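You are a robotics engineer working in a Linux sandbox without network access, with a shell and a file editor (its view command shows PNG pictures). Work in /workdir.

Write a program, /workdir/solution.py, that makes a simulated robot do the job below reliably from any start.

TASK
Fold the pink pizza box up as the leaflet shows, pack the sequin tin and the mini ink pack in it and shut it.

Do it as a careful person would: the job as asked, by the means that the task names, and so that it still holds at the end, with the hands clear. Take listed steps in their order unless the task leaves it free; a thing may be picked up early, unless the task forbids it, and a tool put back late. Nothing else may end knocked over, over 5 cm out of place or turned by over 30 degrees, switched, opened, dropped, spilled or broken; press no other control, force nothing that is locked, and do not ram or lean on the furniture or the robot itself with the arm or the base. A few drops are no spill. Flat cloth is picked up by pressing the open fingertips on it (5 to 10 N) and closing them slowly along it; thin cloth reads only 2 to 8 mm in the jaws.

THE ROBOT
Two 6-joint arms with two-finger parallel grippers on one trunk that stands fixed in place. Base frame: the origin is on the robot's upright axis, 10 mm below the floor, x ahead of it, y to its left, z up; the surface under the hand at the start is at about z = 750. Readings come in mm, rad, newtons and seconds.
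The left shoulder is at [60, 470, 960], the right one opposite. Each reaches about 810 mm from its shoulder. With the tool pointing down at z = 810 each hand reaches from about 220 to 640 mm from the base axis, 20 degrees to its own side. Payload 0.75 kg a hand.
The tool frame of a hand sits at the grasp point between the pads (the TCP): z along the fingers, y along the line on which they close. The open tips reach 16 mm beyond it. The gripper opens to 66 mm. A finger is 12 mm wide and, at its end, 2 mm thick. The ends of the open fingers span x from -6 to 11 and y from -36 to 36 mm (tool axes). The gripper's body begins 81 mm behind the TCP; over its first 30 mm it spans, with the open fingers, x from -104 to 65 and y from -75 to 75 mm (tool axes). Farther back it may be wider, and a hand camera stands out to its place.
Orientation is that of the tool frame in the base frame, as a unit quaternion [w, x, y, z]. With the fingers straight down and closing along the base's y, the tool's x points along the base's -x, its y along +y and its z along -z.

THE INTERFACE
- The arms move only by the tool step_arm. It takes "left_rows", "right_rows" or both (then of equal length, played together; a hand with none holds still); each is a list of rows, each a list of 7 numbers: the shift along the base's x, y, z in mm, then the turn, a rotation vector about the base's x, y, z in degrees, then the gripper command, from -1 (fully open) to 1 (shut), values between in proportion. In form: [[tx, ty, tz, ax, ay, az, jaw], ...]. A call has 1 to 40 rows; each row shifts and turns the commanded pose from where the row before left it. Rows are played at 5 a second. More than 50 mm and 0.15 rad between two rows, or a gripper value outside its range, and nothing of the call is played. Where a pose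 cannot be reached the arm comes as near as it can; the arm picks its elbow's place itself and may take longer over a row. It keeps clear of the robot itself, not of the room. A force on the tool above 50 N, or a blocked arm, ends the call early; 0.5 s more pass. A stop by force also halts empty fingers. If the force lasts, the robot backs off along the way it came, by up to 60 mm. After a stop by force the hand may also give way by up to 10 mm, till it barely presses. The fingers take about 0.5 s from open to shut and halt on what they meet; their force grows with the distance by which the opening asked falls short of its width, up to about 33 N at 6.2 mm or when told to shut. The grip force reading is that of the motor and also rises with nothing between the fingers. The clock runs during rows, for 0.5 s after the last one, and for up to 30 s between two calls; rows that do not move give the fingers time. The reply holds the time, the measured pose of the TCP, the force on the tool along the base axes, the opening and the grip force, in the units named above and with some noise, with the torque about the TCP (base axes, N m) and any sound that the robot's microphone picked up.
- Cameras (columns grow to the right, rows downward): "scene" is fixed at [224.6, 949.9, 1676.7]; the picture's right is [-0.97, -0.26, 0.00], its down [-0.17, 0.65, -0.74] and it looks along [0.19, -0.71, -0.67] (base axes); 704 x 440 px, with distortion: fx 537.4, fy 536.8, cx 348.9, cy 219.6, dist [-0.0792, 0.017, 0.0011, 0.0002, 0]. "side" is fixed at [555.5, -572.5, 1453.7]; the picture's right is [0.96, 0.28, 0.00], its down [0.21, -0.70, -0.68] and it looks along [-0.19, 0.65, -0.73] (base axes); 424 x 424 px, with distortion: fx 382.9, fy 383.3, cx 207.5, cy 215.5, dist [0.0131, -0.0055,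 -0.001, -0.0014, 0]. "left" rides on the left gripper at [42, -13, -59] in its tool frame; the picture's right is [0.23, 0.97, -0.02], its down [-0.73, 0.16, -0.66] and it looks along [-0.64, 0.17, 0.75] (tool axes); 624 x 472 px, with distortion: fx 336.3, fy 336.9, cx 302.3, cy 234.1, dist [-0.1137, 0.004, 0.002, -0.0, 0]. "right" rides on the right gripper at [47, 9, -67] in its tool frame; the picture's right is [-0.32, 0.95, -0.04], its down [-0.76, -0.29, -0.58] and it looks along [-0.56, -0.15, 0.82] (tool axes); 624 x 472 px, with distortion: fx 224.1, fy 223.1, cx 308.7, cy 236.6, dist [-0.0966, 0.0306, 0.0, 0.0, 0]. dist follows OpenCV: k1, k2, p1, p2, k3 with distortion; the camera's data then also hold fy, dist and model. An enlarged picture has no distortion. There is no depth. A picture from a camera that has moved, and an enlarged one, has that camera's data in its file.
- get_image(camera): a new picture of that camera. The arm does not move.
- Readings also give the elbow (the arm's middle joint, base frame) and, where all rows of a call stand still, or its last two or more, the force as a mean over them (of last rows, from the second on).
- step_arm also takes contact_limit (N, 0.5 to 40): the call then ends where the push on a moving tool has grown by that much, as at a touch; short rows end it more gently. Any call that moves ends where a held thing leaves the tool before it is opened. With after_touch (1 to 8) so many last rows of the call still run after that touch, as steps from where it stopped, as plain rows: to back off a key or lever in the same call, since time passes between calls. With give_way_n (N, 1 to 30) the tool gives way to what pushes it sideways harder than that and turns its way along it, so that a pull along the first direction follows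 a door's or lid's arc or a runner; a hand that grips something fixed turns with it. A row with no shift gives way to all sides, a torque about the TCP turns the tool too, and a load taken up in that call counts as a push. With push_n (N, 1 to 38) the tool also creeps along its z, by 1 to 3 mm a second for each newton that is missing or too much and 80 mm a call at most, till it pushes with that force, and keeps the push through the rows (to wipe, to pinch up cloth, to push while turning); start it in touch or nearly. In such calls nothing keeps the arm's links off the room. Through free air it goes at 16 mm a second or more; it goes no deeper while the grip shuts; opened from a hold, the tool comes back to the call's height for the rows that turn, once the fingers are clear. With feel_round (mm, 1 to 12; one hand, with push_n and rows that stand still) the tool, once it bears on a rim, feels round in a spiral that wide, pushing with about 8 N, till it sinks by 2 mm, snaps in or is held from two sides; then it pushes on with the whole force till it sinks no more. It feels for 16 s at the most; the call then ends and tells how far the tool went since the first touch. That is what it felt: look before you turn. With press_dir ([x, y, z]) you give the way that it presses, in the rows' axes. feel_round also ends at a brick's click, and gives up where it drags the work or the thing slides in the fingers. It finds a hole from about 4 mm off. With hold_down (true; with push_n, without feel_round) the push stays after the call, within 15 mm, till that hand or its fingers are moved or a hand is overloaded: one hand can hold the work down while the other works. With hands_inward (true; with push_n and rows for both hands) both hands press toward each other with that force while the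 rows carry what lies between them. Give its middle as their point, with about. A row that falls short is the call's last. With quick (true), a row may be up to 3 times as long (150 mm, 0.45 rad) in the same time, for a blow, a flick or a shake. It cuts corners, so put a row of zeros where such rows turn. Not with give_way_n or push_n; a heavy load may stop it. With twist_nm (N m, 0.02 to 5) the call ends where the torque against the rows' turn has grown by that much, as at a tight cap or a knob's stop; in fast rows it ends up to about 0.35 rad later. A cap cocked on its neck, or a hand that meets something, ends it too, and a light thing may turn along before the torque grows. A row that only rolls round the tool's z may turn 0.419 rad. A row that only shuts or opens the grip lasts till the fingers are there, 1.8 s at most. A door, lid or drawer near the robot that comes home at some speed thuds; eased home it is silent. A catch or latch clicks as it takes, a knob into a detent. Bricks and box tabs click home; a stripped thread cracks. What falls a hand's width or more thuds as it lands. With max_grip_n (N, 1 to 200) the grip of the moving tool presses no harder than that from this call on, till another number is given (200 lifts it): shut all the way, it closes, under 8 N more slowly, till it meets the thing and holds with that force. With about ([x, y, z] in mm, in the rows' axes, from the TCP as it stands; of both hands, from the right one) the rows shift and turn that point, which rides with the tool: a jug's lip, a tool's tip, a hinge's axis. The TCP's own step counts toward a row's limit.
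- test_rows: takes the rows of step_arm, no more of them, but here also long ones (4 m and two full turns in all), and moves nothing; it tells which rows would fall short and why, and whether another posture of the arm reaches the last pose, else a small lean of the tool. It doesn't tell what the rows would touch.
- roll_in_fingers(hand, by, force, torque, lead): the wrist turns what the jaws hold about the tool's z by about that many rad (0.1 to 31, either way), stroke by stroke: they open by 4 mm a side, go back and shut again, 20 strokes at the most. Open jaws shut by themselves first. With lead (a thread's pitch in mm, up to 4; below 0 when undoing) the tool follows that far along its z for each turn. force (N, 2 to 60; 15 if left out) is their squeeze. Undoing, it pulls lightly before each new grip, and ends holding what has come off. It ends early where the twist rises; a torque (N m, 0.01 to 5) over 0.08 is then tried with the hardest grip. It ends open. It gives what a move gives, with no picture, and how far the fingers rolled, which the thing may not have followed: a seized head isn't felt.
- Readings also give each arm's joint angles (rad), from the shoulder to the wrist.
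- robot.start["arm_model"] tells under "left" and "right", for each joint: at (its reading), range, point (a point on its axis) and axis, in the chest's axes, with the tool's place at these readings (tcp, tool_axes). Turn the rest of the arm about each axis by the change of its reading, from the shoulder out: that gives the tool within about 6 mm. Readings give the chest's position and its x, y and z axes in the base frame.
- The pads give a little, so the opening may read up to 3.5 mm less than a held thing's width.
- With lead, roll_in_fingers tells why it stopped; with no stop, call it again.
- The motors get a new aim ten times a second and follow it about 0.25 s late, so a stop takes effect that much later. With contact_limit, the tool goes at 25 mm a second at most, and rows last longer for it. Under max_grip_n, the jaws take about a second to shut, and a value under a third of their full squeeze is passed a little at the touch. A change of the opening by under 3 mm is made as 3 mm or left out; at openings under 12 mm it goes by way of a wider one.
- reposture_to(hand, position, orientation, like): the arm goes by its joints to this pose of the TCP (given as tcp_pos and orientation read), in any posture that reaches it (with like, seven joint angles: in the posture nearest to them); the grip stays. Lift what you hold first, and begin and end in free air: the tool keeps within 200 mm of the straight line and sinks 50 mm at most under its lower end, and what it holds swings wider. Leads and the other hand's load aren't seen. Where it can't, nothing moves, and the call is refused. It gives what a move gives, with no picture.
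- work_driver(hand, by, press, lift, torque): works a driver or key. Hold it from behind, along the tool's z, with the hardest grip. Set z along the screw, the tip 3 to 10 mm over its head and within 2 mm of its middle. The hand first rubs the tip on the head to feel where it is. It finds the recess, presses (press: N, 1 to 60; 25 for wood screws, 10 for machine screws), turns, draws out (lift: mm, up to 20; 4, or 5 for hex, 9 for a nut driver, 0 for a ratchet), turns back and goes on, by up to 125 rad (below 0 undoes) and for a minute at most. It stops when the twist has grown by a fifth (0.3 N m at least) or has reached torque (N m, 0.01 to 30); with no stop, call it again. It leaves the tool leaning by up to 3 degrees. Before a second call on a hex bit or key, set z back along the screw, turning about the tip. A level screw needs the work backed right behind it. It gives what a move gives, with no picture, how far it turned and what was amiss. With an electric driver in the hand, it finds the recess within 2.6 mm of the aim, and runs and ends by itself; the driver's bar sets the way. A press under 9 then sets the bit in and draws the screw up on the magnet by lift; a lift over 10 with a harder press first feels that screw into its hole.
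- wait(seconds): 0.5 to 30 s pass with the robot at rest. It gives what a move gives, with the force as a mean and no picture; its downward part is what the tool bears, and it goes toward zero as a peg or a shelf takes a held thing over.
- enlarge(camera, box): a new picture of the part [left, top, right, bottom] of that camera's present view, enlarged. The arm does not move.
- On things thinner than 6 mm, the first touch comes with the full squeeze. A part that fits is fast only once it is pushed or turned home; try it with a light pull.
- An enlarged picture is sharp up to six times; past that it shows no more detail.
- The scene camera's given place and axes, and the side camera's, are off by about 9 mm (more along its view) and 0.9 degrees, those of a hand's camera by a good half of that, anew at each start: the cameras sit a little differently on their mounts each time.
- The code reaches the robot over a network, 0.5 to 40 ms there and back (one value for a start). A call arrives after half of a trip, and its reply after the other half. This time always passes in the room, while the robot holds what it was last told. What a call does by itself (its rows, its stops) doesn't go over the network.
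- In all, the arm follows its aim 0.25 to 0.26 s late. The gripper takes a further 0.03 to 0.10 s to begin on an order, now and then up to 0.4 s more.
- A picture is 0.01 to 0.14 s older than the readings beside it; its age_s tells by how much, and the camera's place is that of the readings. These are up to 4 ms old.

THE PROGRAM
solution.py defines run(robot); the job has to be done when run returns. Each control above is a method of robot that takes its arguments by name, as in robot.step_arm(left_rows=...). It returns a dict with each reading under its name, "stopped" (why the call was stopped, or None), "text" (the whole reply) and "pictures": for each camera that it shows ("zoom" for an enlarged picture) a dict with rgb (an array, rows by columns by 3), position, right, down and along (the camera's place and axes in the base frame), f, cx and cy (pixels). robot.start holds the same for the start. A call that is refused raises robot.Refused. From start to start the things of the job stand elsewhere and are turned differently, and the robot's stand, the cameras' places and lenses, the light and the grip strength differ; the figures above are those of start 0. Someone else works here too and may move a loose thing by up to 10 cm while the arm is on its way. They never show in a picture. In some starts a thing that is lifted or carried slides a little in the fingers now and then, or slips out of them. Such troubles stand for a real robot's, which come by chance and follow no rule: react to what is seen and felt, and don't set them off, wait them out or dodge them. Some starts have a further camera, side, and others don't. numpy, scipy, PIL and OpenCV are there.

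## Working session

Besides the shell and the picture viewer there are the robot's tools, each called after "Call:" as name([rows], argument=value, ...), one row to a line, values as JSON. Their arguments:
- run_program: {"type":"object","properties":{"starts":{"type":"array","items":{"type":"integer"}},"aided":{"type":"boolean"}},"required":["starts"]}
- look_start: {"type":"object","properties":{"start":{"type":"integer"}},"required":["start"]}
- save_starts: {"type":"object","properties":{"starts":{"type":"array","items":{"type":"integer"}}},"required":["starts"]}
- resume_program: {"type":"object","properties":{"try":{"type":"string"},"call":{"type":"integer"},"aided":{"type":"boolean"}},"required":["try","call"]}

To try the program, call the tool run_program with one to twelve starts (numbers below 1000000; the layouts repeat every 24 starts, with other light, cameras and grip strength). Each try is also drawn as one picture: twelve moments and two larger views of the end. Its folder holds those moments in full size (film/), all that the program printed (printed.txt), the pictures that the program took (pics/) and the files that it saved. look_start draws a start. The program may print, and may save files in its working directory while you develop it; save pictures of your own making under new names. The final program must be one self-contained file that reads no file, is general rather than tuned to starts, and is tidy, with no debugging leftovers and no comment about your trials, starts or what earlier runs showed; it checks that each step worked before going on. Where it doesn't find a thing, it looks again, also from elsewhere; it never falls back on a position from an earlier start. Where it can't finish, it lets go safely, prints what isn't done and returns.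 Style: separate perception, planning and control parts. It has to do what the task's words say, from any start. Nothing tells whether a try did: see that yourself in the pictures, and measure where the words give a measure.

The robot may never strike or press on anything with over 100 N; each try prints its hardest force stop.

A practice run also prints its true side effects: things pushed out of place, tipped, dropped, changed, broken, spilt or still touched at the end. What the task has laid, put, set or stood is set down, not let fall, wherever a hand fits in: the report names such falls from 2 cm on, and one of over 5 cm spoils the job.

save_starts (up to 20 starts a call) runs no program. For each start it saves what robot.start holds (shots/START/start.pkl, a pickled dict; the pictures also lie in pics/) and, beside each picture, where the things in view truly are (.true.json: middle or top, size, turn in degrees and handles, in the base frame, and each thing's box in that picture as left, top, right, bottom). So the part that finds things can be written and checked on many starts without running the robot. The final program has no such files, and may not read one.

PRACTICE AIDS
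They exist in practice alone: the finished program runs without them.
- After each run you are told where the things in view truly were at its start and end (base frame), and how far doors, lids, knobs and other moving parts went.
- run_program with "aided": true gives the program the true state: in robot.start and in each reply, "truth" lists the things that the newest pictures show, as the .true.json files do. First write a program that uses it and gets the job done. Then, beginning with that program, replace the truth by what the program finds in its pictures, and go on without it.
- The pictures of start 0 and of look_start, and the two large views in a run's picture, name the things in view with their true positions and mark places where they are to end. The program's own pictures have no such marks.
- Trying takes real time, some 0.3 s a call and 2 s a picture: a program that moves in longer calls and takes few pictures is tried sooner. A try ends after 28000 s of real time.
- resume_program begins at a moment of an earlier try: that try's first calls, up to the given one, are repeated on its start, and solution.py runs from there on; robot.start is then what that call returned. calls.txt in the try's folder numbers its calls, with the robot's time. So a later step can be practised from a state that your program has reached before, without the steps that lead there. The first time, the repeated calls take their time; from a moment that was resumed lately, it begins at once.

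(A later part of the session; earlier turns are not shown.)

```bash
cd /workdir; cat src/e_job.py
```

```text
from d_planning import *
# ======================================================================================
# The job: look, plan, move, check
# ======================================================================================

SIDE_WALLS = ('right side', 'left side')
EARS = ('right front ear', 'left front ear', 'right back ear', 'left back ear')
FRONT = ('front wall', 'wall top', 'inner wall')
LATCHED = FRONT + SIDE_WALLS + EARS[:2]
CLAMPED = {**dict.fromkeys(LATCHED, 90), 'wall top': 55, 'inner wall': 125}
SPRUNG = {'front wall': 50, 'wall top': 40, 'inner wall': 68, **dict.fromkeys(SIDE_WALLS, 82)}
TUCKED = {'back wall': 87, 'lid': 79, 'lid flap': 95}
GOOD_FIT = 0.58
HOLD_SECONDS = 12
ITEM_GRIP = 8


class Job:
    def __init__(self, robot):
        self.rig = Rig(robot)
        self.eyes = Eyes(robot, self.rig)
        self.card = Springback()
        self.box = self.fit = self.space = None
        self.loose, self.expected, self.stances = set(), {}, {}

    # ---- Looking ----

    def go_look(self, hand, target, turned, height):
        T = viewpoint(self.rig.arms[hand], self.eyes.wide[hand].seat, target, turned, height)
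        self.rig.travel(hand, T, self.clear_height, OPEN)
        self.rig.pause(hand)

    def survey(self):
        """Finds the flat blank, calibrates arms and cameras on it, and maps the table."""
        rig, eyes = self.rig, self.eyes
        for hand in SHOULDER:
            rig.anchor(hand)
            self.withdraw(hand)
        for first_aim in SURVEY_AIMS:
            survey = Survey()
            for hand in SHOULDER:
                for *turned, height in SURVEY[hand]:
                    aim = apply(survey.blank.frame, 50 * Y)[:2] if survey.blank else first_aim
                    self.go_look(hand, np.r_[aim, TABLE_GUESS], attitude(*turned), height)
                    survey.add(eyes.view(hand))
                self.withdraw(hand)
            for camera in eyes.fixed if survey.blank else ():
                survey.add(eyes.close_up(camera, survey.blank.all_corners()))
            if survey.settle():
                break
        else:
            raise Trouble('the flat box was not found')
        eyes.calibration, eyes.pink_levels = survey.calibration, survey.pink_levels()
        rig.adopt(survey.calibration)
        self.box, self.space = survey.blank, Workspace(rig.arms, Table(survey))
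        self.find_items(ITEMS, self.space.table.board.top)
        self.withdraw(RIGHT)

    def find_items(self, items, near):
        """Looks for things with the right hand's camera, first near a point and then all round."""
        views = []
        for *turned, height, reach in ITEM_SEARCH:
            self.go_look(RIGHT, near, attitude(*turned), height)
            views.append(self.eyes.close_up(RIGHT, near[None], reach))
            if len(views) > 1:
                found = {item: item.find(views, self.eyes.calibration, self.space.table) for item in items}
                if all(found.values()):
                    return self.space.things.update(found)
                views.append(self.eyes.view('scene'))
        raise Trouble(' and '.join(f'the {item.name}' for item in items if not found[item]) + ' could not be found')

    def look(self):
        """Sees where the box is and how it is folded, from elsewhere too if it shows badly."""
        expected, self.expected, best, before = self.expected, {}, (self.box, 0), self.box
        self.loose |= {*expected} & {*HINGES}
        for *turned, height in BOX_SEARCH:
            self.box = best[0].but({key: expected[key] for key in expected if key not in HINGES and not best[1]})
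            corners = self.box.all_corners()
            self.go_look(LEFT, (corners.min(0) + corners.max(0)) / 2, attitude(*turned), height)
            seen = self.eyes.tracker((LEFT, RIGHT, 'scene'), corners, height / 5).track(best[0], expected, self.loose)
            best = max(best, seen, key=lambda guess: guess[1])
            if best[1] > GOOD_FIT:
                break
        self.box, self.fit = best
        self.space.move_packed(self.box.frame @ inv(before.frame))
        if self.fit < 0.3:
            raise Trouble('the box could not be made out')

    def sight(self, hand):
        """Checks that the box is still in place, and gives the motion to where this hand's camera sees it."""
        self.rig.pause(hand)
        tracker = self.eyes.tracker((hand, 'scene'), self.box.all_corners(), 90)
        seen = tracker.relocate(self.box)
        if np.abs(seen.corners('base') - self.box.corners('base')).max() > 16:
            raise Trouble('the box has been moved')
        del tracker.sights[1:]
        return tracker.refine(seen, {'x': 1, 'y': 1, 'yaw': 0.3}, (4, 2)).frame @ inv(self.box.frame)

    def flap_is_inside(self):
        """With the lid nearly shut: tells whether its flap hangs behind the front wall or stands out over it."""
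        self.rig.pause(RIGHT)
        tucked = self.box.but(TUCKED)
        tracker = self.eyes.tracker((RIGHT, 'scene'), tucked.all_corners(), 60)
        seen = tracker.likeliest([tucked, tucked.but({'lid flap': 52}), tucked.but({'lid flap': 64})], TUCKED)
        print(TAP.n, 'flap', f0([seen[k] for k in TUCKED]), f0([tracker.evidence(seen.but({'lid flap': a})) for a in (55, 65, 93)]))
        return seen['lid flap'] > 80

    # ---- Moving ----

    @property
    def clear_height(self):
        return max(self.box.top, self.box['z'] + 40) + 25 if self.box else TABLE_GUESS + 80

    def make_room(self, steps_for):
        """Moves the box, if need be, to where these steps can be done; gives the steps for it there."""
        for enough in (5, 2, -1, -4):
            move = self.space.plan_room(self.box, steps_for(self.box), enough)
            if not move:
                break
            goal, plan = move
            if self.space.under_board(self.box):
                self.rig.move(RIGHT, *self.begin(board_step(self.space.table.board))[0])
            else:
                self.withdraw(RIGHT)
            self.rig.move(LEFT, *self.begin((LEFT, [plan]))[0])
            self.withdraw(RIGHT)
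            start, self.expected = self.box, {key: goal[key] for key in ('x', 'y', 'yaw')}
            self.look()
            gone, meant = (np.linalg.norm(difference(start.frame, end.frame)[0]) for end in (self.box, goal))
            self.space.slippery |= gone < 0.3 * (meant - 8)
        return steps_for(self.box)

    def choose(self, step):
        plan, margin = self.space.choose(*step)
        if margin < -12:
            raise Trouble(f'the {step[0]} hand has no room for its work')
        return plan

    def begin(self, step):
        """Goes to the start of a step, aims by sight from there, and gives the plan's other parts."""
        hand, plan = step[0], self.choose(step)
        self.rig.hover(hand, plan[0][0].T, self.clear_height, plan[0][0].jaw)
        (start,), *parts = displaced(plan, self.sight(hand))
        self.rig.descend(hand, start.T)
        self.rig.trim(hand)
        return parts

    def withdraw(self, hand):
        if np.linalg.norm(difference(self.rig.target(hand), PARKED[hand])[0]) > 1:
            self.rig.travel(hand, PARKED[hand], self.clear_height, OPEN)

    def recover(self):
        """After a stop: lets go and gets the hands clear."""
        for hand in SHOULDER:
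            if self.rig.where(hand)[2, 3] < self.clear_height + 80:
                self.rig.let_go(hand)
            self.rig.anchor(hand)
        self.withdraw(RIGHT)

    def until(self, done, action, failure, tries=4):
        """Acts and looks until the pictures show that it has worked. Both are told the number of the attempt."""
        for attempt in range(tries):
            if done(attempt):
                return
            try:
                action(attempt)
            except Trouble as trouble:
                print('Trying again:', trouble)
                self.recover()
            self.look()
        if not done(tries):
            raise Trouble(failure)

    def crease(self, step, name, rest):
        """Takes hold, bends, keeps the bend till the card has set, and lets go."""
        hand, (*bend, back) = step[0], self.begin(step)
        self.expected[name] = rest
        self.rig.move(hand, *chain(*bend))
        self.rig.wait(HOLD_SECONDS)
        show(self.rig, hand, 'crease ' + name)
        self.rig.move(hand, *back)

    def pry(self, name):
        """Lifts a flap off the table.

        For a next attempt, the stance is changed so that both fingertips will bear, the inner one at the crease.
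        """
        rig, outward = self.rig, self.box.hinge(name)[:3, 0]
        tilt, foot = self.stances.get(name, PRYING_STANCE)
        touch, *parts = self.begin(prying_step(self.box, name, (tilt, foot)))
        self.expected[name] = self.box[name]
        rig.move(LEFT, *touch)
        miss = rig.miss(LEFT) * [1, 1, 0]
        pinch, lift, leave, away = displaced(parts, shift(*miss), -miss @ outward)
        rig.move(LEFT, *pinch)
        show(rig, LEFT, 'pinch %.1f,%.1f' % (tilt, foot), self.box.hinge(name))
        stuck_on_table = rig.squeeze(LEFT) < 3 and rig.miss(LEFT) @ outward > 4
        beyond_crease = Straddle(self.box, name, 1).length * cos(self.box[name]) - rig.width(LEFT)
        if rig.squeeze(LEFT) > 3:
            foot = np.clip(foot - 0.7 * (beyond_crease - 0.5), -6, 3)
        self.stances[name] = tilt + 0.7 if stuck_on_table else max(tilt - 0.3, -3.3), foot
        if not stuck_on_table:
            rig.move(LEFT, *lift)
            show(rig, LEFT, 'peak', self.box.hinge(name))
            if rig.squeeze(LEFT) > 1:
                self.expected[name] = self.card.rest(42)
                rig.wait(HOLD_SECONDS)
            rig.move(LEFT, *leave)
        rig.move(LEFT, *away)

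    # ---- The leaflet's steps ----

    def fold_side_walls(self):
        def merit(name):
            return self.space.rate_places(self.box, side_wall_steps(self.box, name, self.card))[2].max()

        for name in sorted(SIDE_WALLS, key=merit, reverse=True):
            self.fold_side_wall(name)

    def fold_side_wall(self, name):
        peaks = []

        def fold(_):
            angle = self.box[name]
            if peaks:
                self.card.learn(peaks[-1], angle)
            step = self.make_room(lambda box: side_wall_steps(box, name, self.card))[0]
            if self.box[name] < LEAST_FOR_FORK:
                return self.pry(name)
            peak = wall_peak(self.box[name], self.card)
            self.crease(step, name, self.card.rest(peak))
            peaks.append(peak)

        self.until(lambda _: self.box[name] > 87 - 5 * len(peaks) > 55, fold, f'the {name} does not stay up', 18)
        self.card.learn(peaks[-1], self.box[name])

    def fold_ears(self):
        self.make_room(lambda box: [holding_step(box)] + [ear_step(box, name, 147, 88) for name in EARS])
        for name in EARS:
            self.fold_ear(name)
        self.withdraw(RIGHT)

    def fold_ear(self, name):
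        peaks = []

        def fold(attempt):
            peak = min(self.card.peak(88), 150 + 3 * attempt)
            if self.box[name] > 88:
                peak = 2 * 88 - peak
            hold, ear = self.make_room(lambda box: [holding_step(box), ear_step(box, name, peak, 88)])
            if self.rig.target(RIGHT)[2, 3] > self.box['z'] + 20:
                self.rig.move(RIGHT, *self.begin(hold)[0])
            self.crease(ear, name, 88)
            peaks.append(peak)

        def done(attempt):
            if peaks:
                self.card.learn(peaks.pop(), self.box[name])
            return abs(self.box[name] - 89) < 4 + 3 * attempt

        self.until(done, fold, f'the {name} does not stay folded')

    def raise_front_wall(self):
        def lift(_):
            if sum(self.box[name] for name in FRONT) < LEAST_FOR_FORK:
                self.make_room(lambda box: [prying_step(box, 'inner wall')])
                return self.pry('inner wall')
            hold, draw_up = self.make_room(raising_steps)
            self.rig.move(LEFT, *self.begin(hold)[0])
            self.crease(draw_up, 'front wall', self.card.rest(63))
            self.expected['inner wall'] = 7
            self.withdraw(RIGHT)

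        self.until(lambda _: self.box['front wall'] > 22, lift, 'the front wall does not come up', 18)

    def roll_inner_wall(self):
        rig, clicks = self.rig, self.rig.clicks

        def roll(_):
            steadying, rolling, _ = self.make_room(rolling_steps)
            hold, off = self.begin(steadying)
            rig.move(LEFT, *hold)
            self.box = self.box.but({'right side': 90})
            before, (sweep, over, clamp, leave) = self.box, self.begin(rolling)
            self.loose |= {*FRONT}
            self.expected = {'front wall': 50, 'inner wall': 65, 'right side': 82}
            rig.move(RIGHT, *sweep)
            show(rig, RIGHT, 'swept')
            rig.follow({RIGHT: over})
            rig.relax(RIGHT)
            show(rig, RIGHT, 'rolled')
            rig.move(RIGHT, *clamp)
            rig.move(LEFT, *off)
            show(rig, RIGHT, 'clamped')
            try:
                if 3 < rig.width(RIGHT) < 10 and rig.miss(RIGHT)[2] < 10:
                    self.latch(difference(plan_rolling(self.box, 0)[-2][-1].T, rig.where(RIGHT))[0])
            finally:
                self.box = self.box.but({name: 90 if rig.clicks > clicks else before[name] for name in LATCHED})
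                self.expected = {'front wall': 90} if rig.clicks > clicks else self.expected
            rig.move(RIGHT, *leave)
            self.withdraw(RIGHT)

        self.until(lambda _: rig.clicks > clicks and abs(self.box['front wall'] - 90) < 8, roll,
                   'the inner wall does not click into its slots')
        self.note_latched()

    def note_latched(self):
        self.box = self.box.but(dict.fromkeys(LATCHED, 90))
        self.loose -= {*LATCHED}

    def latch(self, drift):
        """Presses the clamped wall down till both of its tabs have clicked."""
        rig, clicks = self.rig, self.rig.clicks
        self.box = self.box.but({'x': self.box['x'] + drift[0], 'y': self.box['y'] + drift[1], **CLAMPED})
        (ready,), near, _, leave = plan_latching(self.box)
        rig.travel(LEFT, ready.T, self.clear_height, SHUT)
        for aside in (0, 0, 3, -3, 1.5):
            if rig.clicks >= clicks + 2:
                break
            rig.move(LEFT, *near)
            press = displaced(plan_latching(self.box, aside), self.sight(LEFT))[2]
            rig.trim(LEFT)
            try:
                for way in press:
                    if rig.clicks < clicks + 2 and rig.where(LEFT)[2, 3] > way.T[2, 3] - 12:
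                        rig.move(LEFT, way, way)
                        show(rig, LEFT, 'press %d' % way.push)
            except Trouble:
                rig.anchor(LEFT)
        rig.move(LEFT, *leave)

    def fold_back_wall(self):
        def fold(_):
            self.crease(self.make_room(lambda box: [tipping_step(box)])[0], 'back wall', self.card.rest(70))

        self.until(lambda _: self.box['back wall'] > 22, fold, 'the back wall does not stay up')
        self.loose |= {'lid', 'lid flap'}
        if self.fit < GOOD_FIT:
            self.check_front_wall()

    def check_front_wall(self):
        """Looks whether the inner wall has sprung out of its slots, and if so rolls it in again."""
        self.box = self.box.but(SPRUNG)
        self.loose |= {*LATCHED}
        self.look()
        if self.box['front wall'] < 70:
            self.roll_inner_wall()
        self.note_latched()

    def fold_lid(self):
        for side in ('right', 'left'):
            self.fold_wing(side)

        def fold_flap(_):
            self.crease(self.make_room(lambda box: [flap_step(box, 94, 53)])[0], 'lid flap', 53)

        self.until(lambda _: self.box['lid flap'] > 38, fold_flap, 'the lid flap does not stay folded')

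    def fold_wing(self, side):
        name = side + ' lid wing'

        def fold(attempt):
            peak = min(self.card.peak(96), 157) + 3 * attempt
            pinning, folding = self.make_room(lambda box: [pinning_step(box), wing_step(box, side, peak, 90)])
            pin, unpin = self.begin(pinning)
            self.rig.move(RIGHT, *pin)
            self.crease(folding, name, 92)
            self.rig.move(RIGHT, *unpin)
            self.withdraw(RIGHT)

        self.until(lambda attempt: self.box[name] > 91 - 1.5 * attempt, fold, f'the {name} does not stay folded')

    def pack(self, item):
        rig, things = self.rig, self.space.things

        def put_in(_):
            self.make_room(lambda box: [setting_step(box, TIN.shape.size, SLOTS[TIN])] + closing_steps(box))
            self.withdraw(LEFT)
            self.look_closely(item)
            (ready, down, carry, over), (_, set_down, leave) = self.space.plan_packing(item, self.box)
            rig.travel(RIGHT, ready[0].T, 0, ready[0].jaw)
            rig.move(RIGHT, *down)
            rig.grip(RIGHT, SHUT, max_grip_n=ITEM_GRIP)
            try:
                for ways in (carry[:1], carry[1:], over, set_down):
                    show(rig, RIGHT, 'carry')
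                    if not self.holds(item):
                        raise Trouble(f'the {item.name} is not in the fingers')
                    if ways is over:
                        self.sight(RIGHT)
                    rig.move(RIGHT, *ways, carrying=ways is not set_down)
            except Trouble:
                if self.holds(item):
                    rig.travel(RIGHT, down[0].T, over[0].T[2, 3], SHUT)
                raise
            show(rig, RIGHT, 'set')
            rig.grip(RIGHT, leave[0].jaw, max_grip_n=200)
            rig.move(RIGHT, *leave)
            things[item] = Block(self.box.frame @ shift(SLOTS[item], 0, 18), things[item].size)

        def done(_):
            self.find_items([item], things[item].top)
            return lies_in(things[item], self.box)

        self.until(done, put_in, f'the {item.name} is not in the box', 5)
        self.space.packed.append(item)

    def look_closely(self, item):
        """Finds a thing anew from just above it, in the posture in which it will be taken."""
        (ready,), *_ = self.space.plan_packing(item, self.box)[0]
        self.rig.travel(RIGHT, ready.T, self.clear_height, OPEN)
        self.rig.pause(RIGHT)
        self.rig.trim(RIGHT)
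        view = self.eyes.close_up(RIGHT, self.space.things[item].top[None], 70)
        seen = item.find_again(view, self.eyes.calibration.camera(view), self.space.things[item])
        print('   seen', f1(item.last), seen and seen.top - self.space.things[item].top)
        if not seen:
            raise Trouble(f'the {item.name} has been moved')
        self.space.things[item] = seen

    def holds(self, item):
        return -10 < self.rig.width(RIGHT) - self.space.things[item].size[1] < 7

    def shut(self):
        rig = self.rig

        def close(attempt):
            tucking, closing = self.make_room(closing_steps)
            pin, unpin, ready, *tuck = self.begin(tucking)
            rig.move(RIGHT, *pin)
            over, down, home, leave = self.begin(closing)
            self.expected = {'back wall': 70, 'lid': 42, 'lid flap': 60}
            rig.move(LEFT, *over[:-2])
            rig.follow({LEFT: over[-2:]})
            show(rig, LEFT, 'over')
            rig.move(RIGHT, *unpin, *ready)
            self.tuck_flap(down, *tuck)
            self.expected = {'back wall': 89, 'lid': 91, 'lid flap': 88}
            rig.move(LEFT, *home)
            rig.wait(30 if attempt else HOLD_SECONDS)
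            show(rig, LEFT, 'home')
            rig.move(LEFT, *leave)
            self.withdraw(RIGHT)

        self.until(lambda _: self.box['back wall'] + self.box['lid'] > 172, close, 'the lid does not stay shut')

    def tuck_flap(self, lower, push, guide, back):
        """Lowers the lid while its flap is held in. If the flap lands on the front wall, it is nudged off it."""
        rig = self.rig
        rig.follow({LEFT: lower[:1] * len(push) + lower + lower[-1:], RIGHT: push + guide + guide[-1:]}, 9)
        for nudge in range(2, 15, 2):
            show(rig, LEFT, 'down'); show(rig, RIGHT, ' right')
            if rig.miss(LEFT)[2] < 3:
                break
            rig.follow({LEFT: lower[-1:] * 2, RIGHT: repeat(Way(shift(*nudge * self.box.frame[:3, 1]) @ guide[-1].T))}, 9)
        else:
            raise Trouble('the lid does not go down')
        rig.relax(LEFT, RIGHT)
        rig.move(RIGHT, *back)
        if not self.flap_is_inside():
            raise Trouble('the flap has missed the box')


def run(robot):
    job = Job(robot)
    stages = [('find the box and the things', job.survey),
              ('fold the side walls up', job.fold_side_walls),
              ('fold the ears in', job.fold_ears),
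              ('raise the front wall', job.raise_front_wall),
              ('roll the inner wall into its slots', job.roll_inner_wall),
              ('fold the back wall', job.fold_back_wall),
              ('fold the wings and the flap of the lid', job.fold_lid),
              ('pack the sequin tin', lambda: job.pack(TIN)),
              ('pack the mini ink pack', lambda: job.pack(INK_PACK)),
              ('shut the box', job.shut)]
    for number, (_, stage) in enumerate(stages):
        try:
            stage()
        except (Trouble, robot.Refused) as trouble:
            print(f'Stopped: {trouble}. Not done: ' + '; '.join(name for name, _ in stages[number:]) + '.')
            job.recover()
            return
    print('The box is folded, packed and shut.')
```

```bash
cd /workdir; cat src/d_planning.py | head -330
```

```text
from b_perception import *
from c_control import *
# ======================================================================================
# Planning: the hands' ways, from the box as it was last seen
# ======================================================================================

TOP = CARD / 2
GRIP_DEPTH, ARM_GIVE = 11, 7
LEAST_FOR_FORK = 14
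PRYING_STANCE = -2.4, -1
AJAR = np.linspace(57, 76, 8)
SLOTS = {TIN: 29, INK_PACK: -35}
SURVEY = {LEFT: [(-150, 35, -150, 330), (180, 0, 0, 220), (-90, 0, 0, 180), (-90, 20, 180, 110),
                 (-90, 25, -90, 130), (-90, 20, 0, 110), (0, 0, 0, 170), (90, 0, 0, 130), (90, 25, 90, 170)],
          RIGHT: [(150, 35, 150, 330), (170, 15, -120, 220), (90, 20, 180, 130), (90, 30, -90, 140),
                  (90, 15, 0, 130), (60, 0, 0, 220), (-10, 15, -120, 180), (45, 22, -135, 200), (115, 27, -75, 220)]}
SURVEY_AIMS = [(380, 170), (380, 300), (380, 20)]
BOX_SEARCH = [(-95, 12, -80, 270), (-150, 30, -150, 330), (0, 0, 0, 260)]
ITEM_SEARCH = [(-40, 15, -120, 160, 150), (120, 8, -140, 170, 150), (150, 35, 150, 330, 600), (30, 0, 0, 280, 600)]
PARKED = {LEFT: shift(330, 480, 1020) @ attitude(-45), RIGHT: shift(330, -260, 990) @ attitude(90, 15, -105)}


def viewpoint(arm, seat, target, turned, height):
    """A pose of this attitude, `height` over the target, from which the hand's camera sees it."""
    camera = turned @ seat
    place = target - camera[:3, 3] + camera[:3, 2] * (height + camera[2, 3]) / camera[2, 2]
    place[:2] = np.clip(place[:2], (290, -430), (450, 600))
    outward = (place - SHOULDER[arm.hand]) * [1, 1, 0]
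    place += unit(outward) * max(0, 330 - np.linalg.norm(outward))
    for _ in range(50):
        q = arm.solve(shift(*place) @ turned)
        if q is not None and q[2] > 0.7:
            break
        place -= 10 * unit(outward)
    return shift(*place) @ turned


class Springback:
    """A crease keeps a share of its bend beyond the first few degrees. The share is learnt from the folds made."""

    ELASTIC = 10

    def __init__(self):
        self.share = 0.64

    def rest(self, peak):
        return self.share * (peak - self.ELASTIC)

    def peak(self, rest):
        return self.ELASTIC + rest / self.share

    def learn(self, peak, rest):
        if 0.45 * peak < rest < 0.9 * peak:
            self.share += 0.7 * (rest / (peak - self.ELASTIC) - self.share)


class Straddle:
    """Poses of a hand whose jaws close across a crease, one finger inside it and one outside."""

    def __init__(self, box, name, flip, along=0):
        outline = apply(PANELS[name].unhinge, PANELS[name].corners)
        self.length, self.flip, self.ground = outline[:, 0].max(), flip, box['z']
        self.hinge = box.hinge(name) @ shift(y=outline[outline[:, 0] > self.length - 1, 1].mean() + along)

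    def at(self, x, z, tilt=0, beside=0, skew=0):
        """The point `beside` the hand's middle (outward) is at x, z.

        The wrist tilts inward by `tilt` and leans along the crease by `skew`.
        """
        return (self.hinge @ shift(x, 0, z) @ turn(Y, -tilt) @ shift(x=-beside)
                @ turn(X, skew) @ attitude(-90 * self.flip))


def plan_prying(hand, angle, start_tilt, foot, push=24, squeeze=4.8, inward=2, tilt=42):
    """One fingertip holds the card down, `foot` beyond a flap's crease; the other pinches the flap's edge and lifts it."""
    held = hand.length * cos(angle) - foot
    gap = held + 4

    def way(x, z, tilt, width, jaw=None, push=0, **pace):
        return Way(hand.at(x, z, tilt, -width / 2), jaw, push, -hand.flip * width / 2, **pace)

    touch, press = ([way(foot, TOP, start_tilt, gap, push=force, speed=3) for force in forces] for forces in ((0, 7, 7), (push, push)))
    pinch = [way(foot - inward, TOP, start_tilt, held, held - squeeze, push)] * 4
    lift = [way(foot - inward, TOP + 3 * sin(t), t, held, push=push - max(0, t - 15) / 6)
            for t in (*np.arange(start_tilt, 0.1, 0.3), 0.5, 1.4, 3, *np.linspace(5, tilt, 16))]
    leave = [way(foot - 2, 6, tilt, held), way(foot - 3, 8, tilt, held, gap + 6),
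             way(foot - 3, 10, 0.6 * tilt, gap, spin=4), way(foot - 3, 14, 0.45 * tilt, gap, speed=4)]
    return [way(foot, 7, start_tilt, gap, gap)], touch, press + pinch, lift, leave, [way(foot, 50, 0, gap, speed=12)]


class Fork:
    """The jaws close on the two faces of a half-raised flap, which turns it in line with the fingers."""

    def __init__(self, hand, angle, lean):
        self.hand = hand
        height = hand.at(hand.length * cos(angle), hand.length * sin(angle))[2, 3] - hand.ground
        self.depth = depth = min(24, (height - 1) / cos(lean))
        touch = depth * np.tan(np.radians(90 + lean - angle)) + CARD
        gap = min(OPEN, touch + 24)
        self.ready = [Way(self.holding(angle, lean, gap, 8) @ shift(z=-depth - 8), gap)]
        self.ways = [Way(self.holding(angle, lean, gap, 8), speed=6)]
        for width in np.arange(gap - 3.3, 12, -3.3):
            slack = max(0, width - touch)
            turned = 90 + lean - np.degrees(np.arctan2(width - slack - CARD, depth))
            self.ways += [Way(self.holding(turned, lean, width, 8 * slack / (gap - touch)), width, speed=8)]
        self.ways += [Way(self.holding(90 + lean, lean), SHUT, speed=8)] * 3

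    def holding(self, angle, tilt, width=0, out=0):
        edge = self.hand.length * np.array([cos(angle), sin(angle)]) + (out, 0)
        return self.hand.at(*edge, tilt, width / 2) @ shift(z=self.depth)


def plan_wall_fold(hand, angle, lean, peak, rest):
    fork = Fork(hand, angle, lean)
    bend = [Way(shift(z=1) @ fork.holding(a, a - 90)) for a in np.linspace(90 + lean, peak, 14)]
    back = [Way(shift(z=1) @ fork.holding(a, a - 90)) for a in np.linspace(peak, rest, 11)]
    return fork.ready, fork.ways + bend, back + plan_leaving(back[-1].T, fork.depth)


def plan_raising(box, flip, peak=65, lean=-35, end_lean=-38):
    """Takes the front flap by its end and draws the front wall up by it."""
    fork = Fork(Straddle(box, 'inner wall', flip), box['inner wall'], lean)
    held = inv(box.but({'inner wall': 90 + lean}).placed['inner wall']) @ fork.ways[-1].T

    def way(front, slope):
        bent = box.but({'front wall': front, 'inner wall': slope - front})
        return Way(bent.placed['inner wall'] @ held, speed=5)

    lift = [way(peak * t, 90 + lean + (end_lean - lean) * t * t) for t in np.linspace(0, 1, 12)]
    back = [way(peak * (1 - 0.45 * t), 90 + end_lean + (lean - end_lean) * t) for t in np.linspace(0, 1, 6)]
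    return fork.ready, fork.ways + lift, back + plan_leaving(back[-1].T, fork.depth)


def on_edge(box, name, point, depth, skew=0, flip=1):
    """The hand on the two faces of a panel, `depth` past a point (flat x, y) of its edge.

    Without skew the fingers point at the panel's crease; skew turns them in the panel's plane.
    """
    flat = shift(*point) @ pose(PANELS[name].hinge[:3, :3]) @ turn(Z, skew)
    return box.placed[name] @ flat @ turn(Y, 90) @ attitude(90 * flip) @ shift(z=depth)


def plan_taking(T, depth, gap=26, grip=SHUT):
    return [Way(T @ shift(z=-depth - 12), gap)], [Way(T, speed=10)] + [Way(T, grip)] * 4


def plan_leaving(T, depth, gap=26):
    return [Way(T, gap)] * 3 + [Way(T @ shift(z=-depth - 15), speed=12)]


def slide_between(box, goal, steps=8):
    """The motions that take the box, step by step, to its goal."""
    start, end = (apply(b.frame, 50 * Y) for b in (box, goal))
    return np.array([shift(*start + t * (end - start)) @ turn(Z, t * wrap(goal['yaw'] - box['yaw'])) @ shift(*-start)
                     for t in np.linspace(0, 1, steps)])


def plan_carry(box, goal, side, skew, flip, lift=5):
    """Takes the box by a side wall to its goal."""
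    start = on_edge(box, side + ' side', (SIDES[side] * (HALF_WIDTH + WALL), 20), 26, skew, flip)
    path = slide_between(box, goal) @ start
    ready, take = plan_taking(start, 26)
    carry = [Way(shift(z=lift) @ T, speed=12, spin=4) for T in path]
    return ready, take + carry + [Way(path[-1], speed=6)] + plan_leaving(path[-1], 26)


def plan_drag(box, goal, y, turned, push=14):
    """Slides the flat card to its goal under two fingertips."""
    ready, press = plan_pressing(box, 0, y, turned, OPEN, push)
    path = slide_between(box, goal) @ press[0].T
    path[1:, :3, 3] += ARM_GIVE * unit(difference(path[0], path[-1])[0])
    return ready, press + [Way(T, push=push, speed=8, spin=3) for T in path] + [Way(shift(z=30) @ path[-1], speed=10)]


def plans_to_shove(box, goal, push=8):
    """Pushes the flat card ahead of two fingertips that slide on the table, if one of its edges faces the right way."""
    slide = slide_between(box, goal.but({'yaw': box['yaw']}))
    heading = unit(box.frame[:3, :3].T @ slide[-1, :3, 3])
    for outward, reach, half_length in ((X, 133, 65), (-X, 133, 65), (-Y, 171, 40), (Y, 283, 26)):
        if -heading @ outward > cos(18):
            behind = 50 * Y + heading * (reach - 50 * outward[1]) / (heading @ outward)
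            spot = np.where(outward == 0, np.clip(behind, -half_length, half_length), (reach + 6) * outward)
            for lean, yaw in product((0, 15, 30, -15), bearing(outward) + np.array([0, 180])):
                start, end = (box.frame @ shift(*point) @ attitude(yaw, lean, bearing(heading))
                              for point in (spot + 10 * outward, spot + 3 * heading))
                yield [Way(shift(z=9) @ start, OPEN)], [Way(start, speed=3), Way(start, push=push), Way(start, push=push),
                                                        *(Way(T, push=push, speed=6) for T in slide @ end),
                                                        Way(shift(z=30) @ slide[-1] @ end, speed=10)]


def plans_to_move(box, goal):
    walls = [side for side in ('right', 'left') if box[side + ' side'] > 65]
    yield from (plan_carry(box, goal, side, skew, flip) for skew, side, flip in product((0, 20, -20), walls, (1, -1)))
    yield from (plan_drag(box, goal, y, attitude(yaw, lean, yaw))
                for y, lean, yaw in product((50, 150), (0, 20, -20), (-90, 90, 0, 180)) if len(walls) < 2)


def plan_pressing(box, x, y, turned, gap, push):
    """Two fingertips hold the flat card down."""
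    T = box.frame @ shift(x, y, TOP + 6 * abs(turned[2, 0])) @ turned
    return [Way(shift(z=9) @ T, gap)], [Way(T, speed=3)] + [Way(T, push=push)] * 2


def plan_ear(box, name, peak, rest, flip):
    """Takes an ear by its faces from above and turns it about its crease."""
    side, end, _ = name.split()
    s, e = SIDES[side], 1 if end == 'back' else -1
    upright = box.but({side + ' side': max(box[side + ' side'], 84)})

    def holding(angle):
        return on_edge(upright.but({name: angle}), name, (s * 131.7, e * 98), 22, -90 * s * e, flip)

    fold = [Way(holding(a), spin=8) for a in np.linspace(box[name], peak, 19)]
    back = [Way(holding(a), spin=8) for a in np.linspace(peak, rest, 8)]
    return (*plan_taking(fold[0].T, 22), fold, back + plan_leaving(back[-1].T, 22))


def plan_rolling(box, skew):
    """One finger pushes the front flap up and rolls it over; then the jaws clamp the doubled wall.

    Halfway over, the finger holds the wall back, for a wall that is dragged inward swings the ears under the flap.
    A flap that is well bent already no longer takes the wall upright, so the other finger then backs the wall.
    """
    hand = Straddle(box, 'front wall', -1, -25)
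    bent = np.clip(box['wall top'] + box['inner wall'] - 10, 0, 120)
    behind, most_lean, aside = (25, 42, (22, 0, 0)) if bent < 50 else (3, 58, (34, 0, 18))

    def way(x, z, lean, width, **more):
        return Way(hand.at(x, z, -lean, -width / 2, skew * max(0, 1 - (lean / 45) ** 2)), width, **more)

    def on_flap(angle, wall=90, behind=behind, speed=4):
        lever = np.interp(angle, (20, 45, 90, 125, 156), (34, 37, 33.5, 34, 46))
        crease = box.but({'front wall': wall, 'wall top': 0.2 * angle}).hinge('inner wall')
        x, _, z = apply(inv(hand.hinge) @ crease @ turn(Y, -0.8 * angle), (lever, 0, -TOP))
        lean = min(np.interp(angle, (50, 90, 140), (42, 22, 0)) + 90 - wall, most_lean)
        return way(x, z, lean, min(OPEN, (behind - x * sin(wall) + z * cos(wall)) / sin(lean + wall)),
                   push=3 * max(0, sin(angle + wall - 90)), speed=speed)

    sweep = [on_flap(bent, wall, speed=6) for wall in np.linspace(box['front wall'], 89, 7)]
    ready = Way(shift(*hand.hinge[:3, :3] @ aside) @ sweep[0].T, sweep[0].jaw)
    roll = [on_flap(max(a, bent), np.interp(a, (50, 76, 116, 140), (90, 85, 85, 90))) for a in range(20, 158, 8)]
    narrow = [on_flap(156, 90, gap) for gap in range(behind - 6, 4, -6)]
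    clamp = [way(-12, 13, 0, 18), *[Way(way(-5.6, 13, 0, 6.4).T, 4.5)] * 4]
    leave = [Way(clamp[0].T, 24)] * 3 + [Way(shift(z=60) @ clamp[0].T, speed=12)]
    return [ready], sweep, roll + narrow, clamp, leave


def plan_latching(box, aside=0):
    """The edge of the shut fingertips lies across the doubled front wall and presses on it, harder and harder."""
    def over(y, z):
        return box.frame @ shift(62, y - 62.5, z) @ attitude(-70, 38, 37)

    press = [Way(over(aside, 57), push=force, speed=3) for force in (0, 10, 20, 25, 30, 35, 35, 39, 39, 43, 43, 47)]
    return [Way(over(80, 80), SHUT)], [Way(over(0, 70), speed=15)], press, [Way(over(0, 70)), Way(over(80, 85))]


def plan_steadying(box, side, y, skew, flip, angle=90.5, push=6, depth=26):
    """Holds a side wall upright, and the box down by it."""
    name = side + ' side'
    start, end = (on_edge(b, name, (SIDES[side] * (HALF_WIDTH + WALL), y), depth, skew * SIDES[side], flip)
                  for b in (box, box.but({name: angle})))
    ready, take = plan_taking(start, depth)
    return ready, take + [Way(end, speed=3), Way(end, push=push)], plan_leaving(end, depth)


def tipped(box, angle):
    """The motion that tips the tray over its back edge."""
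    edge = box.frame @ shift(y=HALF_LENGTH)
    return edge @ turn(X, -angle) @ inv(edge)


def plan_tipping(box, yaw, peak=91):
    """Takes the tray by its front wall and tips it up against the back wall, which lies on the table.

    The grip is light, for a hard one squeezes the tabs out of their slots.
    """
    start = box.frame @ shift(0, 2.4 - HALF_LENGTH, WALL - 26) @ attitude(yaw)
    tip = [Way(tipped(box, a) @ start, push=3) for a in np.linspace(0, peak, 19)]
    return (*plan_taking(start, 26, grip=3.6), tip, [Way(way.T) for way in tip[::-1]] + plan_leaving(start, 26))


def plan_pinning(box, push=16):
    """Both fingers, lying low, hold the tray down by the top of its front wall."""
    T = box.frame @ shift(0, 17 - HALF_LENGTH, WALL + 6) @ attitude(90, 55, -90)
    before = Way(shift(*box.frame[:3, :3] @ (0, -60, 18)) @ T, 50, speed=12)
    return [before], [Way(shift(z=9) @ T, speed=12), Way(T, speed=3)] + [Way(T, push=push)] * 2, [Way(shift(z=5) @ T), before]


def plan_wing(box, side, peak, rest, flip, skew=70, depth=18):
    """Takes a wing by its front corner, the fingers nearly along its crease, and turns it."""
    name, s = side + ' lid wing', SIDES[side]

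    def holding(angle):
        return on_edge(box.but({name: angle}), name, (s * 116, 219), depth, s * skew, flip)

    fold = [Way(holding(a), spin=8) for a in np.linspace(box[name] + 15, peak, 21)]
    back = [Way(holding(a)) for a in np.linspace(peak, rest + 10, 24)]
    start = pose(fold[0].T[:3, :3], holding(box[name])[:3, 3])
    return (*plan_taking(start, depth, 30), fold, back + plan_leaving(back[-1].T, depth, 34))


def plan_flap(box, peak, rest, flip, low=15, depth=24):
    """Takes the lid's flap by its end, tips the box back by it, and bends it against the table."""
    slope = box['back wall'] + box['lid']

    def holding(angle, share):
        T = on_edge(box.but({'lid flap': angle}), 'lid flap', (0, 282.7), depth, 0, flip)
        return tipped(box, share * (slope - low)) @ T

    first = box['lid flap']
    fold = [Way(holding(first + t * (peak - first), t)) for t in np.linspace(0, 1, 16)]
    back = [Way(holding(rest + t * (peak - rest), t)) for t in np.linspace(1, 0, 10)]
    return (*plan_taking(fold[0].T, depth), fold, back + plan_leaving(back[-1].T, depth))


def tray_walls(box):
    return [Block(box.frame @ turn(Z, yaw) @ shift(inner + 12, 0, WALL), (24, 170))
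            for yaw, inner in ((0, 81), (90, 62), (180, 81), (270, 60))]


def lies_in(thing, box):
    x, y, z = apply(inv(box.frame), thing.top)
    return abs(x) < HALF_WIDTH - 18 and abs(y) < HALF_LENGTH - 20 and z < thing.size[2] + 8


def plan_setting_down(box, size, x, yaw, lean):
    end = box.frame @ shift(x, 4, TOP + size[2] - GRIP_DEPTH) @ attitude(yaw, lean, yaw)
    high = shift(z=WALL + 10) @ end
    return ([Way(high, size[1])], [Way(shift(z=10) @ end, speed=10), Way(end, push=1, speed=3)],
            [Way(end, min(OPEN, size[1] + 8))] * 4 + [Way(high, speed=10)])
```

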